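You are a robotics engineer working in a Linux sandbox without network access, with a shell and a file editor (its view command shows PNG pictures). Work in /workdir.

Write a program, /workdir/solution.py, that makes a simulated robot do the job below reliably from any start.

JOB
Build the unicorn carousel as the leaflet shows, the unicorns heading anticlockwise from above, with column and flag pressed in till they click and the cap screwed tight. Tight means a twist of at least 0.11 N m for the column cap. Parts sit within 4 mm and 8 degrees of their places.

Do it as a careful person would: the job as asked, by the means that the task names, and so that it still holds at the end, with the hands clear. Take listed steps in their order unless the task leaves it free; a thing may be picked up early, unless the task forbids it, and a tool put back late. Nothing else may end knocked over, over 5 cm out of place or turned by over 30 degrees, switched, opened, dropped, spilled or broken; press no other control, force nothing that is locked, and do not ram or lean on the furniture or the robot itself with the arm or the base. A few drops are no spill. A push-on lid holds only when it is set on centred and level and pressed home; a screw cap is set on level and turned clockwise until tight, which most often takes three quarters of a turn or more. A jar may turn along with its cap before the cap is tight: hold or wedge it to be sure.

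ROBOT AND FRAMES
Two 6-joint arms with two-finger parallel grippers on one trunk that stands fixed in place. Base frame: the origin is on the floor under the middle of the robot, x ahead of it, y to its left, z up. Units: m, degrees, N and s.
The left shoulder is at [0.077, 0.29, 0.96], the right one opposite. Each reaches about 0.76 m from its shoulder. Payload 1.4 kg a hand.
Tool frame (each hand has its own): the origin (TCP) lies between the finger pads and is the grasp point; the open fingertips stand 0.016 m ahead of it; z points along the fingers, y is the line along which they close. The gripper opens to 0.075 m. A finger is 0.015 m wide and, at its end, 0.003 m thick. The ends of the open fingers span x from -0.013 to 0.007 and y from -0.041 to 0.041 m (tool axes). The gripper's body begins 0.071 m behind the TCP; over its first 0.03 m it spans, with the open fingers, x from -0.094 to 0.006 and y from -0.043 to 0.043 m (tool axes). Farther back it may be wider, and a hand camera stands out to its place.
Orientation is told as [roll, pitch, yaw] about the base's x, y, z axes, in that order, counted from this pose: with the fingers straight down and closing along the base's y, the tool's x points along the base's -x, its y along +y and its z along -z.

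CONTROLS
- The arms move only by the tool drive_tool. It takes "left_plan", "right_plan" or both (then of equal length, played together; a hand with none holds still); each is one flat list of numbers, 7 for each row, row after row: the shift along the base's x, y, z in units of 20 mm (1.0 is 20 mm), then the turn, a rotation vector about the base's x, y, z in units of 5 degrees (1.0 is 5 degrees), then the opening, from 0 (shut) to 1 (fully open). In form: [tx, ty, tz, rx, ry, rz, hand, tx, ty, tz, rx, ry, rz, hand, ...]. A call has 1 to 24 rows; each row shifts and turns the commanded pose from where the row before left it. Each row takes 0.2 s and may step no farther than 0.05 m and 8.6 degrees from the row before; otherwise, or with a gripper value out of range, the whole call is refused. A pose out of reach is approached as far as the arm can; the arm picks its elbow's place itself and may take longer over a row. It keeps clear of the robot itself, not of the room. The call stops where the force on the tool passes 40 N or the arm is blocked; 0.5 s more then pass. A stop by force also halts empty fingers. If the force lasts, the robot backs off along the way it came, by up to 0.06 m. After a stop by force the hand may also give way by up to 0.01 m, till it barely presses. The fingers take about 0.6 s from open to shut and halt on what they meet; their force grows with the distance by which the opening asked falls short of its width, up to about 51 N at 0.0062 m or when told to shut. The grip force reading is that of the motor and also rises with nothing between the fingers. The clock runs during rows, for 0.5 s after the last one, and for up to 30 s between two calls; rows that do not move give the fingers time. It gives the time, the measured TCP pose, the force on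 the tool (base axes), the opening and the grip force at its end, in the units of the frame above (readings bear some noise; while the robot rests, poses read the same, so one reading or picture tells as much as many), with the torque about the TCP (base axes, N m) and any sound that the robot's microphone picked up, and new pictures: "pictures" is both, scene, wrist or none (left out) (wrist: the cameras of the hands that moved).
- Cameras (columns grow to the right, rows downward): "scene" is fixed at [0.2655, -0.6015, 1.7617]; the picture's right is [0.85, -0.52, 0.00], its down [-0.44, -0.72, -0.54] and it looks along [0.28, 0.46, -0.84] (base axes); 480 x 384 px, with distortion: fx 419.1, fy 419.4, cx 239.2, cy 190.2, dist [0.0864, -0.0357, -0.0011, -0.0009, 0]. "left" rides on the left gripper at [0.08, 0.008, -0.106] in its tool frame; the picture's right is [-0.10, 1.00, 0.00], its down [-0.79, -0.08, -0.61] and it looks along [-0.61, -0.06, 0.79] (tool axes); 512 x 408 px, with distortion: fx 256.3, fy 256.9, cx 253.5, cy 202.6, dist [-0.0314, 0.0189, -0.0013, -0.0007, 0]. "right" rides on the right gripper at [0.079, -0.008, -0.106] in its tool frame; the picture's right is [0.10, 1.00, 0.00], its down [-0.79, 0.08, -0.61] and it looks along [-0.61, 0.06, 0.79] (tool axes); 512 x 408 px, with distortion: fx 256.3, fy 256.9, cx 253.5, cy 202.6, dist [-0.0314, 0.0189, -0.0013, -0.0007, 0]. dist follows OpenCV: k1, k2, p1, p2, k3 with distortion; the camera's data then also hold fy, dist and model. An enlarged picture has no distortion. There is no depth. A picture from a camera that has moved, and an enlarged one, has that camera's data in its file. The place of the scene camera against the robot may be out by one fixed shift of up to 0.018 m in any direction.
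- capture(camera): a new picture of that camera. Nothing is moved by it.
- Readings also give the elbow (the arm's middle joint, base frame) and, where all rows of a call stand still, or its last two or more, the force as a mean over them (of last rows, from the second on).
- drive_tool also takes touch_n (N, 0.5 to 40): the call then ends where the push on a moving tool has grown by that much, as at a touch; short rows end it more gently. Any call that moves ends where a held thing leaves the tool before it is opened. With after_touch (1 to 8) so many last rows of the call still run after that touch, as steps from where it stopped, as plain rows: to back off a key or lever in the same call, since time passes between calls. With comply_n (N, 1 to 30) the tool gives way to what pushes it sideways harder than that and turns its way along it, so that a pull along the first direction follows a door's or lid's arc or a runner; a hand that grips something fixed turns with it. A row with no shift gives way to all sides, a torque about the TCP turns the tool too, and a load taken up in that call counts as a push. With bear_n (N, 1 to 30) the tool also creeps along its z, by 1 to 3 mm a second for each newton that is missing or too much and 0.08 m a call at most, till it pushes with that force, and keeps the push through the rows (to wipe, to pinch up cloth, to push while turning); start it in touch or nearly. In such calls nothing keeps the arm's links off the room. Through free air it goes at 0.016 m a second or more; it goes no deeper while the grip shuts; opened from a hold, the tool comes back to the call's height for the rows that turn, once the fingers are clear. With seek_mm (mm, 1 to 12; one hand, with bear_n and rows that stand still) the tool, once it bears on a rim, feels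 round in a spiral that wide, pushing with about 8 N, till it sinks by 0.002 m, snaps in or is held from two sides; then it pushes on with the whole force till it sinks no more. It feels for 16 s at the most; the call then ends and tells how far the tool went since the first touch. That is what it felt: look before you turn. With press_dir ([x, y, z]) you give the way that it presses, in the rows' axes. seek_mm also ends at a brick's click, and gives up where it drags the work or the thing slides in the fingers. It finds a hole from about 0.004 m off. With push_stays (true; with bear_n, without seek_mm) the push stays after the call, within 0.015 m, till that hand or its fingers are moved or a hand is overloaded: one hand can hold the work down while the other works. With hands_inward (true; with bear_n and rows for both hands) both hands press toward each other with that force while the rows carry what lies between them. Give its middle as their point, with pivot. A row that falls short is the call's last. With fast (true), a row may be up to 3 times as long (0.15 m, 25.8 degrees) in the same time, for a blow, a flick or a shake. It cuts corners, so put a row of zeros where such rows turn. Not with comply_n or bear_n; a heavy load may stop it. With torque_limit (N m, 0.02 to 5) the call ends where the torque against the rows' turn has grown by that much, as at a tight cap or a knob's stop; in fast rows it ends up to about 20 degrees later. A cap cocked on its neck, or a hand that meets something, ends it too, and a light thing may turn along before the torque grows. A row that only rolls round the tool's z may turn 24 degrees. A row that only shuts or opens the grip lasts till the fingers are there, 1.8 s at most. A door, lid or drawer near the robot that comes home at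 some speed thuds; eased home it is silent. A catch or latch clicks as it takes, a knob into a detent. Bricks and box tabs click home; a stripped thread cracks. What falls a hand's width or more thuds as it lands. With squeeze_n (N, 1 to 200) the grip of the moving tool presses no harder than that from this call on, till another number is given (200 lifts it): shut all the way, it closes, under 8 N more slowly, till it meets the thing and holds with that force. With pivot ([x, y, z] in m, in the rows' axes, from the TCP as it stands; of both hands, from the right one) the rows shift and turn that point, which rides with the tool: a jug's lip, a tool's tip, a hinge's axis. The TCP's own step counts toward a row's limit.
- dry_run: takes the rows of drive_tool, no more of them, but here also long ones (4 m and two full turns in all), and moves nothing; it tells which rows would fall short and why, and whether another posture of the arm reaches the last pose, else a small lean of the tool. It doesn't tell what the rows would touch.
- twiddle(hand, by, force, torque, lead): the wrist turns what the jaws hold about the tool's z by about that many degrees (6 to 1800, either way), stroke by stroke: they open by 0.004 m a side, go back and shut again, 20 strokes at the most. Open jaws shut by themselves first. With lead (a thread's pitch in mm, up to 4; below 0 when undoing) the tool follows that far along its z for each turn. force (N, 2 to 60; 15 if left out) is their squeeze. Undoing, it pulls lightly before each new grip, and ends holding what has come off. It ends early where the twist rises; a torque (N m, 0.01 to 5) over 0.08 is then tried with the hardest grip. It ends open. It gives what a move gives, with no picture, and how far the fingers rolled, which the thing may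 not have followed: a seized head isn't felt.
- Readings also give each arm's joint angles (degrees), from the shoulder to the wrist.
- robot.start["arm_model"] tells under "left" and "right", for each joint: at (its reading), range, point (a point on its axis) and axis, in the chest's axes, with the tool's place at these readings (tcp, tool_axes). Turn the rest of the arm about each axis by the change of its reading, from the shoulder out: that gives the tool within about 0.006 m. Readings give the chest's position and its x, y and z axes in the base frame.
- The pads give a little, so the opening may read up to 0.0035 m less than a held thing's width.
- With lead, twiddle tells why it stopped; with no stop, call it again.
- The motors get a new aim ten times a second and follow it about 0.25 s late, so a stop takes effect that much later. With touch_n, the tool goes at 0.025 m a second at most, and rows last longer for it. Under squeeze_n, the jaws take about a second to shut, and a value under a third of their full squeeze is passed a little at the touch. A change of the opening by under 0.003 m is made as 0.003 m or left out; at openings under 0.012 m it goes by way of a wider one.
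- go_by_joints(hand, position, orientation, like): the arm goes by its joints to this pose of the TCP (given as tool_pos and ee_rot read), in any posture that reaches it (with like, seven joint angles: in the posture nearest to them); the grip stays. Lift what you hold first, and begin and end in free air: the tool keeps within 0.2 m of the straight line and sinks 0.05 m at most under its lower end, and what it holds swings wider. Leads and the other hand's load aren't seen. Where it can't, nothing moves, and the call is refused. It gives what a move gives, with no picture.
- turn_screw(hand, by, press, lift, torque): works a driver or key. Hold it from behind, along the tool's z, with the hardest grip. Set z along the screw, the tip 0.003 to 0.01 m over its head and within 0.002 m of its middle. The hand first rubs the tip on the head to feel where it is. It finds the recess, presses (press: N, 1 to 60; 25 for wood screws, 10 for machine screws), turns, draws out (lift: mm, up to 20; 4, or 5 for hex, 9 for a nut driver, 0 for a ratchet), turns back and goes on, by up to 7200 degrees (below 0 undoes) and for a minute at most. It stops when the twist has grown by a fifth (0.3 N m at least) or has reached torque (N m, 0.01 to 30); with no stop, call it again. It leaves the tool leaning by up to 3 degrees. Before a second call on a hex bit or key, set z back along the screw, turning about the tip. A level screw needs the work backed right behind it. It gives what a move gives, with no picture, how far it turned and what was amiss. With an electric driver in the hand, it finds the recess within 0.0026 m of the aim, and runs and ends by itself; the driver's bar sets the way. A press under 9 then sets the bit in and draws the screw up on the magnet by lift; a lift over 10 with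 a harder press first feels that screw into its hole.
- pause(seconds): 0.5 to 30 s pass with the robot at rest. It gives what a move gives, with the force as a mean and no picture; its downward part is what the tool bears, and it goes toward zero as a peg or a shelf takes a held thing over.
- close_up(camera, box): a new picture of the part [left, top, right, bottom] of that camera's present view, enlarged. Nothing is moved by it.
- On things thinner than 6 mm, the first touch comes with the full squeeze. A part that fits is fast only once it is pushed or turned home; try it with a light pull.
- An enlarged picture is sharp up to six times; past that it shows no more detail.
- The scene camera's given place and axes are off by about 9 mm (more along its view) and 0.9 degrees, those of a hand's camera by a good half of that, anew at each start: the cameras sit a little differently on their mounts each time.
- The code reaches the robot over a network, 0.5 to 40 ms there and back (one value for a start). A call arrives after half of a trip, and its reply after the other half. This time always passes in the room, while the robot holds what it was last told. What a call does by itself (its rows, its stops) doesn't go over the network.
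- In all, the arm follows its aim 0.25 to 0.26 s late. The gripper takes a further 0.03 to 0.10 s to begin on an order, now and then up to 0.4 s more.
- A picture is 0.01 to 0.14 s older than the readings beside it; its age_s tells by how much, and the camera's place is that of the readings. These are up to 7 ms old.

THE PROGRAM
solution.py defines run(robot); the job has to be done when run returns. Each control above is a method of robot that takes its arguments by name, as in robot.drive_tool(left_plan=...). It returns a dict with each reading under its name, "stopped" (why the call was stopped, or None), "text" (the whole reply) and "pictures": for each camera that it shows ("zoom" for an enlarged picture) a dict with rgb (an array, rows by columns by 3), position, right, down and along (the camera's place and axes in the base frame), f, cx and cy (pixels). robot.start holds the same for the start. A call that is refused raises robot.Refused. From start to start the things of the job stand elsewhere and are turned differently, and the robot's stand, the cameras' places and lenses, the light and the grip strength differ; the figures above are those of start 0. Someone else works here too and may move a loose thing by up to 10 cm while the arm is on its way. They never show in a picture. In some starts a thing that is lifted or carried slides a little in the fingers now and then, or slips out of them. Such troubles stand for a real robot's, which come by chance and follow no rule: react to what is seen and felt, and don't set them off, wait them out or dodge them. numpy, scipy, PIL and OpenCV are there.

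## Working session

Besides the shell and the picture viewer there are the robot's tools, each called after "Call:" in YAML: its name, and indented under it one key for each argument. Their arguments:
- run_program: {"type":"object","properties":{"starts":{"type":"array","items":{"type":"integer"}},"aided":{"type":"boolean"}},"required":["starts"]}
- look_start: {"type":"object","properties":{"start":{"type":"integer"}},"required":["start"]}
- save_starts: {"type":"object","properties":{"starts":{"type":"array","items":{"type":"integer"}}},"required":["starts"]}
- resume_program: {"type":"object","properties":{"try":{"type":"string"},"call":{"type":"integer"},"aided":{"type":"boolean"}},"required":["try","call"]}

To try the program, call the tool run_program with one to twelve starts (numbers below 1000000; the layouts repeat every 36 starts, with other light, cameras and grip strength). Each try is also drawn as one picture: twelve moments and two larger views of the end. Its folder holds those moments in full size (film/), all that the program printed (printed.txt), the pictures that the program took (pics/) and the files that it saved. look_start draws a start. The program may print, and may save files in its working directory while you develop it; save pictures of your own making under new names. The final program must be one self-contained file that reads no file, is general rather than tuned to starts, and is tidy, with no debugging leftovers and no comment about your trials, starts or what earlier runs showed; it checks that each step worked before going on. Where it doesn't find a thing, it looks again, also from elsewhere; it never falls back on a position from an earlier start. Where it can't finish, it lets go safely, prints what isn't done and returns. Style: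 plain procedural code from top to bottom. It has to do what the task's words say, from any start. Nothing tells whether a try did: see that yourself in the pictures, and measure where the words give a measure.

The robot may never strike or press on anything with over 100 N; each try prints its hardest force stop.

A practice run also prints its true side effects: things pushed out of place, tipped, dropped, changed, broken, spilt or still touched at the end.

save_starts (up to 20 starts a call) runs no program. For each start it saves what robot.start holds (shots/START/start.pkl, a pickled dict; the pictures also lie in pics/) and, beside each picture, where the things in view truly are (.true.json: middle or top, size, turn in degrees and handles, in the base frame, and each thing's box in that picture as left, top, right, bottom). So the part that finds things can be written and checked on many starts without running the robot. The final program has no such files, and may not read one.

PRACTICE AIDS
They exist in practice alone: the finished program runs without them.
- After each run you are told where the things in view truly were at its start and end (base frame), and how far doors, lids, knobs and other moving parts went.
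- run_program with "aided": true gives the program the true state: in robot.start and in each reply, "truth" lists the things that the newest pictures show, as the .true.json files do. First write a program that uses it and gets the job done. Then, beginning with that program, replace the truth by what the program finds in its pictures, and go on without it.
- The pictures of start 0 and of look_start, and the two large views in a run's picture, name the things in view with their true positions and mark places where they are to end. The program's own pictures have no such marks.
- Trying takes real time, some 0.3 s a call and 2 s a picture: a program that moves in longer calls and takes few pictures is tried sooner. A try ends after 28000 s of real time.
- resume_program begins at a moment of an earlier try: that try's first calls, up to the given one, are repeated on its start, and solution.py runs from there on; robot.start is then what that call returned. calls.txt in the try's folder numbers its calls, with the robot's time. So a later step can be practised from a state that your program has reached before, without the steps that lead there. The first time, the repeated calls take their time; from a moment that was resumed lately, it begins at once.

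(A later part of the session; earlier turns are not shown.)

Call:
run_program:
  starts: [54,38,47,51,46,50]

```text
start 54: the program did not end by itself; ended at 352 s after 145 calls; force stops 0; side effects: none; picture: runs/071_start54/film.png
truly, at the start (base frame, m): carousel base middle [0.359, -0.103, 0.763], turned -87.0 degrees; bearing disc middle [0.234, -0.237, 0.745], turned 13.0 degrees; carousel deck middle [0.459, -0.549, 0.763], turned 78.0 degrees; carousel pole middle [0.327, -0.327, 0.811], turned -90.0 degrees; long straw middle [0.254, -0.513, 0.769], turned 34.0 degrees; foam unicorn middle [0.286, 0.291, 0.779], turned 180.0 degrees; carousel pole middle [0.327, -0.377, 0.811], turned -90.0 degrees; short straw middle [0.204, -0.108, 0.749], turned 19.0 degrees; foam unicorn middle [0.286, 0.241, 0.779], turned 180.0 degrees; carousel pole middle [0.327, -0.427, 0.811], turned -90.0 degrees; long straw middle [0.227, -0.469, 0.745], turned -92.0 degrees; foam unicorn middle [0.286, 0.191, 0.779], turned 180.0 degrees; carousel pole middle [0.327, -0.477, 0.811], turned -90.0 degrees; short straw middle [0.413, -0.198, 0.749], turned -96.0 degrees; foam unicorn middle [0.285, 0.141, 0.779], turned 180.0 degrees; striped canopy middle [0.452, 0.316, 0.776], turned -21.0 degrees
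truly, at the end (base frame, m): carousel base middle [0.359, -0.103, 0.763], turned -87.0 degrees; bearing disc middle [0.234, -0.237, 0.745], turned 13.0 degrees; carousel deck middle [0.459, -0.549, 0.763], turned 78.0 degrees; carousel pole middle [0.327, -0.327, 0.811], turned -90.0 degrees; long straw middle [0.254, -0.513, 0.769], turned 34.0 degrees; foam unicorn middle [0.286, 0.291, 0.779], turned 180.0 degrees; carousel pole middle [0.327, -0.377, 0.811], turned -90.0 degrees; short straw middle [0.204, -0.108, 0.749], turned 19.0 degrees; foam unicorn middle [0.286, 0.241, 0.779], turned 180.0 degrees; carousel pole middle [0.327, -0.427, 0.811], turned -90.0 degrees; long straw middle [0.227, -0.469, 0.745], turned -92.0 degrees; foam unicorn middle [0.286, 0.191, 0.779], turned 180.0 degrees; carousel pole middle [0.327, -0.477, 0.811], turned -90.0 degrees; short straw middle [0.413, -0.198, 0.749], turned -96.0 degrees; foam unicorn middle [0.285, 0.141, 0.779], turned 180.0 degrees; striped canopy middle [0.452, 0.316, 0.776], turned -21.0 degrees

start 38: the program ran to its end; ended at 3237 s after 1308 calls; force stops 0; side effects: none; picture: runs/071_start38/film.png
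truly, at the start (base frame, m): carousel base middle [0.52, -0.035, 0.763], turned -87.0 degrees; bearing disc middle [0.347, -0.318, 0.754], turned 87.0 degrees; carousel deck middle [0.591, -0.415, 0.764], turned -108.0 degrees; carousel pole middle [0.424, -0.299, 0.811], turned -87.0 degrees; long straw middle [0.464, -0.149, 0.76], turned -148.0 degrees; foam unicorn middle [0.394, 0.35, 0.779], turned 180.0 degrees; carousel pole middle [0.427, -0.349, 0.811], turned -87.0 degrees; short straw middle [0.298, -0.117, 0.749], turned 7.0 degrees; foam unicorn middle [0.394, 0.3, 0.779], turned -180.0 degrees; carousel pole middle [0.429, -0.399, 0.811], turned -87.0 degrees; long straw middle [0.452, -0.294, 0.769], turned 161.0 degrees; foam unicorn middle [0.394, 0.25, 0.779], turned -180.0 degrees; carousel pole middle [0.431, -0.449, 0.811], turned -87.0 degrees; short straw middle [0.351, -0.19, 0.749], turned -18.0 degrees; foam unicorn middle [0.394, 0.2, 0.779], turned -180.0 degrees; striped canopy middle [0.579, 0.383, 0.774], turned -114.0 degrees
truly, at the end (base frame, m): carousel base middle [0.52, -0.037, 0.763], turned -87.0 degrees; bearing disc middle [0.52, -0.037, 0.767], turned -108.0 degrees; carousel deck middle [0.52, -0.037, 0.787], turned -72.0 degrees; carousel pole middle [0.639, -0.004, 0.744], turned -127.0 degrees; long straw middle [0.671, -0.028, 0.745], turned 52.0 degrees; foam unicorn middle [0.467, -0.055, 0.817], turned -72.0 degrees; carousel pole middle [0.504, 0.016, 0.837], turned -58.0 degrees; short straw middle [0.537, -0.09, 0.796], turned -100.0 degrees; foam unicorn middle [0.538, -0.09, 0.822], turned 18.0 degrees; carousel pole middle [0.573, -0.019, 0.837], turned -87.0 degrees; long straw middle [0.573,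 -0.019, 0.807], turned 161.0 degrees; foam unicorn middle [0.573, -0.018, 0.843], turned 105.0 degrees; carousel pole middle [0.537, -0.09, 0.837], turned -87.0 degrees; short straw middle [0.502, 0.016, 0.796], turned -131.0 degrees; foam unicorn middle [0.502, 0.016, 0.822], turned -163.0 degrees; striped canopy middle [0.58, 0.383, 0.774], turned -114.0 degrees
Stopped, because the white unicorn is not to be found. Not done: the unicorns, the canopy, the cap, screwing the cap tight, checking the unicorns' headings, the crown, the flag, checking the headings again.

start 47: the program ran to its end; ended at 2896 s after 1264 calls; force stops 0; side effects: none; picture: runs/071_start47/film.png
truly, at the start (base frame, m): carousel base middle [0.408, 0.065, 0.763], turned -105.0 degrees; bearing disc middle [0.536, -0.108, 0.752], turned -8.0 degrees; carousel deck middle [0.526, -0.37, 0.764], turned 115.0 degrees; carousel pole middle [0.377, -0.177, 0.811], turned -90.0 degrees; long straw middle [0.51, -0.034, 0.76], turned 149.0 degrees; foam unicorn middle [0.363, 0.432, 0.779], turned -180.0 degrees; carousel pole middle [0.377, -0.227, 0.811], turned -90.0 degrees; short straw middle [0.251, -0.051, 0.749], turned 99.0 degrees; foam unicorn middle [0.363, 0.382, 0.779], turned -180.0 degrees; carousel pole middle [0.377, -0.277, 0.811], turned -90.0 degrees; long straw middle [0.338, -0.086, 0.76], turned -160.0 degrees; foam unicorn middle [0.363, 0.332, 0.779], turned -180.0 degrees; carousel pole middle [0.377, -0.327, 0.811], turned -90.0 degrees; short straw middle [0.385, -0.405, 0.749], turned 79.0 degrees; foam unicorn middle [0.364, 0.282, 0.779], turned -180.0 degrees; striped canopy middle [0.565, 0.392, 0.777], turned 158.0 degrees
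truly, at the end (base frame, m): carousel base middle [0.415, 0.061, 0.763], turned -111.0 degrees; bearing disc middle [0.415, 0.062, 0.767], turned -25.0 degrees; carousel deck middle [0.415, 0.061, 0.787], turned -109.0 degrees; carousel pole middle [0.467, 0.042, 0.837], turned 86.0 degrees; long straw middle [0.398, 0.007, 0.807], turned -112.0 degrees; foam unicorn middle [0.432, 0.114, 0.843], turned 161.0 degrees; carousel pole middle [0.399, 0.006, 0.837], turned 86.0 degrees; short straw middle [0.467, 0.043, 0.796], turned -98.0 degrees; foam unicorn middle [0.468, 0.043, 0.822], turned 71.0 degrees; carousel pole middle [0.433, 0.114, 0.837], turned 146.0 degrees; long straw middle [0.433, 0.114, 0.807], turned -103.0 degrees; foam unicorn middle [0.401, 0.005, 0.843], turned -21.0 degrees; carousel pole middle [0.362, 0.08, 0.837], turned -4.0 degrees; short straw middle [0.362, 0.08, 0.796], turned -116.0 degrees; foam unicorn middle [0.362, 0.079, 0.822], turned -110.0 degrees; striped canopy middle [0.415, 0.062, 0.909], turned 112.0 degrees
The carousel is built.

start 51: the program ran to its end; ended at 3417 s after 1394 calls; force stops 0; side effects: none; picture: runs/071_start51/film.png
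truly, at the start (base frame, m): carousel base middle [0.37, 0.115, 0.763], turned -97.0 degrees; bearing disc middle [0.218, -0.126, 0.745], turned 125.0 degrees; carousel deck middle [0.478, -0.298, 0.764], turned -173.0 degrees; carousel pole middle [0.352, -0.088, 0.811], turned -94.0 degrees; long straw middle [0.349, -0.417, 0.76], turned -133.0 degrees; foam unicorn middle [0.294, 0.5, 0.779], turned 180.0 degrees; carousel pole middle [0.349, -0.138, 0.811], turned -94.0 degrees; short straw middle [0.246, 0.065, 0.749], turned -123.0 degrees; foam unicorn middle [0.294, 0.45, 0.779], turned -180.0 degrees; carousel pole middle [0.346, -0.188, 0.811], turned -94.0 degrees; long straw middle [0.331, -0.046, 0.769], turned -139.0 degrees; foam unicorn middle [0.294, 0.4, 0.779], turned -180.0 degrees; carousel pole middle [0.343, -0.237, 0.811], turned -94.0 degrees; short straw middle [0.478, -0.154, 0.758], turned -113.0 degrees; foam unicorn middle [0.294, 0.35, 0.779], turned -180.0 degrees; striped canopy middle [0.449, 0.544, 0.776], turned -172.0 degrees
truly, at the end (base frame, m): carousel base middle [0.369, 0.115, 0.763], turned -97.0 degrees; carousel deck middle [0.369, 0.115, 0.787], turned 165.0 degrees; carousel pole middle [0.313, 0.131, 0.837], turned -80.0 degrees; long straw middle [0.355, 0.061, 0.807], turned 136.0 degrees; foam unicorn middle [0.355, 0.061, 0.843], turned -16.0 degrees; carousel pole middle [0.424, 0.101, 0.837], turned -171.0 degrees; short straw middle [0.315, 0.129, 0.796], turned 136.0 degrees; foam unicorn middle [0.321, 0.124, 0.816], turned -123.0 degrees; carousel pole middle [0.384, 0.168, 0.837], turned 177.0 degrees; long straw middle [0.384, 0.168, 0.807], turned 139.0 degrees; foam unicorn middle [0.383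, 0.169, 0.843], turned 167.0 degrees; carousel pole middle [0.355, 0.061, 0.837], turned -150.0 degrees; short straw middle [0.424, 0.1, 0.796], turned 172.0 degrees; foam unicorn middle [0.424, 0.101, 0.822], turned 73.0 degrees; striped canopy middle [0.45, 0.545, 0.776], turned -172.0 degrees; roof crown middle [0.254, 0.19, 0.752], turned -56.0 degrees
Stopped, because the purple unicorn is not to be found. Not done: the unicorns, the canopy, the cap, screwing the cap tight, checking the unicorns' headings, the crown, the flag, checking the headings again.

start 46: the program ran to its end; ended at 2593 s after 1054 calls; force stops 0; side effects: none; picture: runs/071_start46/film.png
truly, at the start (base frame, m): carousel base middle [0.43, 0.024, 0.763], turned -64.0 degrees; bearing disc middle [0.25, -0.499, 0.75], turned 78.0 degrees; carousel deck middle [0.518, -0.431, 0.764], turned -155.0 degrees; carousel pole middle [0.327, -0.27, 0.811], turned -87.0 degrees; long straw middle [0.46, -0.239, 0.769], turned 82.0 degrees; foam unicorn middle [0.306, 0.441, 0.779], turned 177.0 degrees; carousel pole middle [0.33, -0.32, 0.811], turned -87.0 degrees; short straw middle [0.209, -0.138, 0.749], turned 62.0 degrees; foam unicorn middle [0.304, 0.391, 0.779], turned 177.0 degrees; carousel pole middle [0.333, -0.369, 0.811], turned -87.0 degrees; long straw middle [0.52, -0.242, 0.769], turned 146.0 degrees; foam unicorn middle [0.301, 0.341, 0.779], turned 177.0 degrees; carousel pole middle [0.336, -0.419, 0.811], turned -87.0 degrees; short straw middle [0.374, -0.417, 0.758], turned 144.0 degrees; foam unicorn middle [0.298, 0.292, 0.779], turned 177.0 degrees; striped canopy middle [0.537, 0.401, 0.775], turned -105.0 degrees
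truly, at the end (base frame, m): carousel base middle [0.436, 0.031, 0.763], turned -65.0 degrees; bearing disc middle [0.436, 0.031, 0.767], turned -32.0 degrees; carousel deck middle [0.474, 0.065, 0.783], turned -35.0 degrees; carousel pole middle [0.464, 0.036, 0.848], turned 42.0 degrees; long straw middle [0.454, 0.028, 0.821], turned 126.0 degrees; foam unicorn middle [0.307, 0.441, 0.779], turned 177.0 degrees; carousel pole middle [0.536, 0.049, 0.821], turned 74.0 degrees; short straw middle [0.456, 0.186, 0.745], turned 66.0 degrees; foam unicorn middle [0.304, 0.391, 0.779], turned 177.0 degrees; carousel pole middle [0.477, 0.15, 0.769], turned 114.0 degrees; long straw middle [0.509, 0.116, 0.779], turned -57.0 degrees; foam unicorn middle [0.302, 0.341, 0.779], turned 177.0 degrees; short straw middle [0.523, 0.036, 0.785], turned -51.0 degrees; foam unicorn middle [0.452, 0.107, 0.784], turned -151.0 degrees; striped canopy middle [0.537, 0.401, 0.775], turned -104.0 degrees; roof crown middle [0.272, 0.126, 0.752], turned 143.0 degrees
Stopped, because the carousel is not as it was. Not done: the unicorns, the canopy, the cap, screwing the cap tight, checking the unicorns' headings, the crown, the flag, checking the headings again.

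start 50: the program ran to its end; ended at 2732 s after 1281 calls; force stops 0; side effects: none; picture: runs/071_start50/film.png
truly, at the start (base frame, m): carousel base middle [0.488, 0.08, 0.763], turned -110.0 degrees; bearing disc middle [0.487, -0.054, 0.745], turned -82.0 degrees; carousel deck middle [0.61, -0.334, 0.764], turned -14.0 degrees; carousel pole middle [0.427, -0.177, 0.811], turned -90.0 degrees; long straw middle [0.453, -0.152, 0.769], turned 24.0 degrees; foam unicorn middle [0.395, 0.448, 0.779], turned -179.0 degrees; carousel pole middle [0.427, -0.227, 0.811], turned -90.0 degrees; short straw middle [0.342, -0.284, 0.749], turned -164.0 degrees; foam unicorn middle [0.396, 0.398, 0.779], turned -179.0 degrees; carousel pole middle [0.427, -0.277, 0.811], turned -90.0 degrees; long straw middle [0.411, -0.407, 0.76], turned -99.0 degrees; foam unicorn middle [0.397, 0.348, 0.779], turned -179.0 degrees; carousel pole middle [0.427, -0.327, 0.811], turned -90.0 degrees; short straw middle [0.334, -0.246, 0.749], turned 127.0 degrees; foam unicorn middle [0.398, 0.298, 0.779], turned -179.0 degrees; striped canopy middle [0.558, 0.493, 0.775], turned 5.0 degrees
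truly, at the end (base frame, m): carousel base middle [0.503, 0.081, 0.763], turned -116.0 degrees; bearing disc middle [0.503, 0.081, 0.767], turned -126.0 degrees; carousel deck middle [0.503, 0.081, 0.787], turned -74.0 degrees; carousel pole middle [0.484, 0.137, 0.837], turned -150.0 degrees; long straw middle [0.487, 0.135, 0.807], turned -148.0 degrees; foam unicorn middle [0.483, 0.136, 0.843], turned -163.0 degrees; short straw middle [0.449, 0.066, 0.796], turned 154.0 degrees; foam unicorn middle [0.557, 0.096, 0.822], turned 107.0 degrees; carousel pole middle [0.449, 0.066, 0.837], turned -111.0 degrees; long straw middle [0.518, 0.027, 0.807], turned 94.0 degrees; foam unicorn middle [0.519, 0.027, 0.843], turned 15.0 degrees; carousel pole middle [0.518, 0.027, 0.837], turned 141.0 degrees; foam unicorn middle [0.45, 0.065, 0.822], turned -72.0 degrees; striped canopy middle [0.503, 0.081, 0.909], turned -84.0 degrees; roof crown middle [0.503, 0.081, 0.937], turned -75.0 degrees; striped column middle [0.503, 0.081, 0.869], turned -29.0 degrees
The carousel is built.
```

```bash
cd /workdir; ls runs/071_start54; tail -15 runs/071_start54/printed.txt | cut -c1-250; tail -8 runs/071_start54/log.txt | cut -c1-200; for s in 38 47 51 46 50; do echo == $s; grep -E "PUT|MISHAP|EVENT|TIPPED|LOST|shove" runs/071_start$s/log.txt | sed -E 's/ real [0-9]+//; s/\|[0-9]+\]/]/' | cut -c1-90 | tr '\n' ';' | cut -c1-3000; echo; done
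```

```text
calls.txt
film
film.png
fit
log.txt
looks
pics
printed.txt
s01.pkl
solution.py
[141|340] recognise long straw share 0.91 colours 0.74 [ 244.4 -515.3  767.7] lean 0.2 moved 2.3
[141|340] gap -0.8
[145|352] recognise short straw share 0.85 colours 0.75 [ 197.9 -109.   746.4] lean 0.5 moved 4.3
[145|352] gap -3.3
[145|352] saved s01
[145|352] room canopy 0.3
[145|352] room cap 0.5
[145|352] room crown 0.5
== 38
[151] PUT disc;[188] PUT deck;[227] PUT column;[278] EVENT right ['heard: snap'];[284] PUT pole;[318] PUT pole;[350] PUT pole;[383] PUT pole;[421] PUT long straw;[450] PUT short straw;[486] EVENT right ['heard: thud'];[489] PUT long straw;[525] PUT short straw;[558] EVENT right ['heard: thud'];[561] PUT white unicorn;[597] PUT purple unicorn;[633] PUT purple unicorn;[677] PUT white unicorn;[786] TIPPED share 0.61 colours 0.81 [10.03 -6.46 -2.58] 37.22;[786] MISHAP the white unicorn is not in its place;[794] TIPPED share 0.37 colours 0.47 [-4.6  -1.54 -6.87] 18.66;[837] MISHAP the white unicorn is not where it was;[912] MISHAP the white unicorn is not to be found;[972] MISHAP the fallen unicorn cannot be taken or pushed;[1036] MISHAP the white unicorn is not to be found;[1096] MISHAP the white unicorn is not to be found;[1161] MISHAP the white unicorn is not to be found;[1231] MISHAP the white unicorn is not to be found;[1306] MISHAP the white unicorn is not to be found;

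== 47
[154] shove left 2.3 [15.8 25.4  5.8] [-34.6 -57.4   0. ] [ 0.57  0.11 -0.82] [ 0.  9. 21.;[177] MISHAP the hand is not holding the cap properly;[184] PUT disc;[221] PUT deck;[255] PUT column;[255] shove left 7.5 [-42.3 -66.4 -18.2] [19.3 31.9  0. ] [ 0.5  -0.22 -0.84] [ 0.  0.  0.;[269] shove left 7.8 [-19.6 -65.4 -18.5] [ 4.6 41.7  0. ] [ 0.58 -0.06 -0.81] [ 0. 30. 33.;[282] shove left 7.4 [ -6.  -95.4 -18. ] [ 1.9 39.8  0. ] [ 0.67 -0.44 -0.59] [ 0. 36. 36.;[350] EVENT right ['heard: snap'];[356] PUT pole;[393] PUT pole;[393] MISHAP there is no clear way for the left arm;[443] PUT pole;[477] PUT pole;[509] PUT long straw;[556] PUT long straw;[593] PUT short straw;[616] EVENT left ['heard: thud'];[619] PUT short straw;[709] EVENT right ['heard: thud'];[712] TIPPED share 0.55 colours 0.00 [-3.12 -1.78 -4.88] 30.36;[712] MISHAP the short straw is not in its place;[719] TIPPED share 0.54 colours 0.00 [-0.6  -1.92 -3.2 ] 12.87;[756] EVENT left ['heard: thud'];[759] PUT purple unicorn;[792] PUT white unicorn;[821] PUT white unicorn;[871] PUT purple unicorn;[916] PUT canopy;[946] PUT cap;[1176] PUT crown;[1207] PUT flag;[1241] EVENT left ['heard: snap'];[1247] MISHAP the flag is not in its place;

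== 51
[152] PUT disc;[185] PUT deck;[222] PUT column;[226] MISHAP the column is not where it was;[269] EVENT left ['heard: snap'];[275] PUT pole;[321] PUT pole;[354] PUT pole;[395] PUT pole;[426] MISHAP the pole is not in its place;[432] PUT long straw;[463] EVENT left ['heard: thud'];[466] PUT long straw;[508] PUT short straw;[536] EVENT right ['heard: thud'];[539] PUT short straw;[564] EVENT left ['heard: thud'];[567] PUT white unicorn;[604] PUT white unicorn;[646] PUT purple unicorn;[706] PUT purple unicorn;[826] TIPPED share 0.36 colours 0.05 [ 0.31 -1.   -6.35] 2.29;[826] MISHAP the purple unicorn is not in its place;[834] TIPPED share 0.40 colours 0.00 [ 2.11 -2.   -2.75] 44.22;[843] MISHAP the purple unicorn is not where it was;[940] MISHAP the purple unicorn is not where it was;[1026] MISHAP the purple unicorn is not to be found;[1110] MISHAP the purple unicorn is not to be found;[1177] MISHAP the purple unicorn is not to be found;[1254] MISHAP the purple unicorn is not to be found;[1320] MISHAP the purple unicorn is not to be found;[1393] MISHAP the purple unicorn is not to be found;

== 46
[143] PUT disc;[177] PUT deck;[208] PUT column;[268] EVENT right ['heard: snap'];[274] PUT pole;[309] PUT pole;[351] PUT pole;[382] PUT pole;[438] PUT long straw;[478] PUT long straw;[543] EVENT right ['heard: thud'];[546] PUT short straw;[592] EVENT left ['heard: thud'];[595] PUT short straw;[624] EVENT right ['heard: thud'];[627] PUT purple unicorn;[686] TIPPED share 0.32 colours 0.14 [-3.27  1.18 -6.55] 28.89;[686] MISHAP the purple unicorn is not in its place;[693] MISHAP the carousel is not as it was;[780] MISHAP the purple unicorn is not to be found;[784] MISHAP the carousel is not as it was;[874] MISHAP the purple unicorn is not to be found;[956] MISHAP the purple unicorn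 is not to be found;[962] MISHAP the carousel is not as it was;[1049] MISHAP the purple unicorn is not to be found;[1053] MISHAP the carousel is not as it was;

== 50
[142] PUT disc;[173] PUT deck;[232] EVENT right ["right hand out of reach, approached as far as the arm can: row 1 (row ;[232] MISHAP the right arm fell short;[239] PUT column;[239] shove right 7.5 [23.6 11.3 18.6] [-65.4 -16.2  -9. ] [ 0.58  0.51 -0.63] [36. 45. 45;[255] shove left 5.7 [  4.7  89.4 -18.3] [ -1.8 -67.4   0. ] [ 0.53 -0.36 -0.77] [ 0. 27. ;[319] EVENT right ['heard: snap'];[325] PUT pole;[357] PUT pole;[446] PUT pole;[562] PUT pole;[599] PUT long straw;[630] EVENT right ['heard: thud'];[633] PUT short straw;[663] EVENT left ['heard: thud'];[666] PUT short straw;[711] EVENT left ['heard: thud'];[714] PUT long straw;[771] EVENT right ['heard: thud'];[774] PUT white unicorn;[808] PUT purple unicorn;[846] PUT purple unicorn;[894] PUT white unicorn;[940] PUT canopy;[969] PUT cap;[1194] PUT crown;[1229] PUT flag;[1262] EVENT left ['heard: snap'];
```

```bash
cd /workdir && ls && ls runs | tail -12 && wc -l src/* && cat lg && cat py
```

```text
build.py
dev
lg
mont.py
pics
py
runs
shots
solution.py
src
start0
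069_start18
069_start19
069_start2
069_start4
070_start11
070_start18
071_start38
071_start46
071_start47
071_start50
071_start51
071_start54
   118 src/10_poses.py
   116 src/20_arm.py
   185 src/30_motion.py
   109 src/40_shapes.py
   170 src/45_parts.py
   168 src/50_room.py
   305 src/60_vision.py
   164 src/65_views.py
   384 src/70_search.py
   298 src/75_plans.py
   579 src/80_handling.py
   250 src/85_turning.py
   105 src/87_headings.py
   321 src/90_steps.py
    47 src/99_run.py
  3319 total
#!/bin/bash
# lg runprefix [grep -v pattern] [width] [first call] [last call]
cd /workdir; d=$(ls -d runs/${1}* | tail -1); awk -F'[[|]' -v a=${4:-0} -v b=${5:-99999} '$2>=a && $2<=b' $d/log.txt | grep -Ev "${2:-^$}" | cut -c1-${3:-200}
#!/bin/bash
rm -f /tmp/a.png; cd /workdir/dev; PYTHONPATH=/workdir/dev:$PYTHONPATH exec python3 "$@"
```

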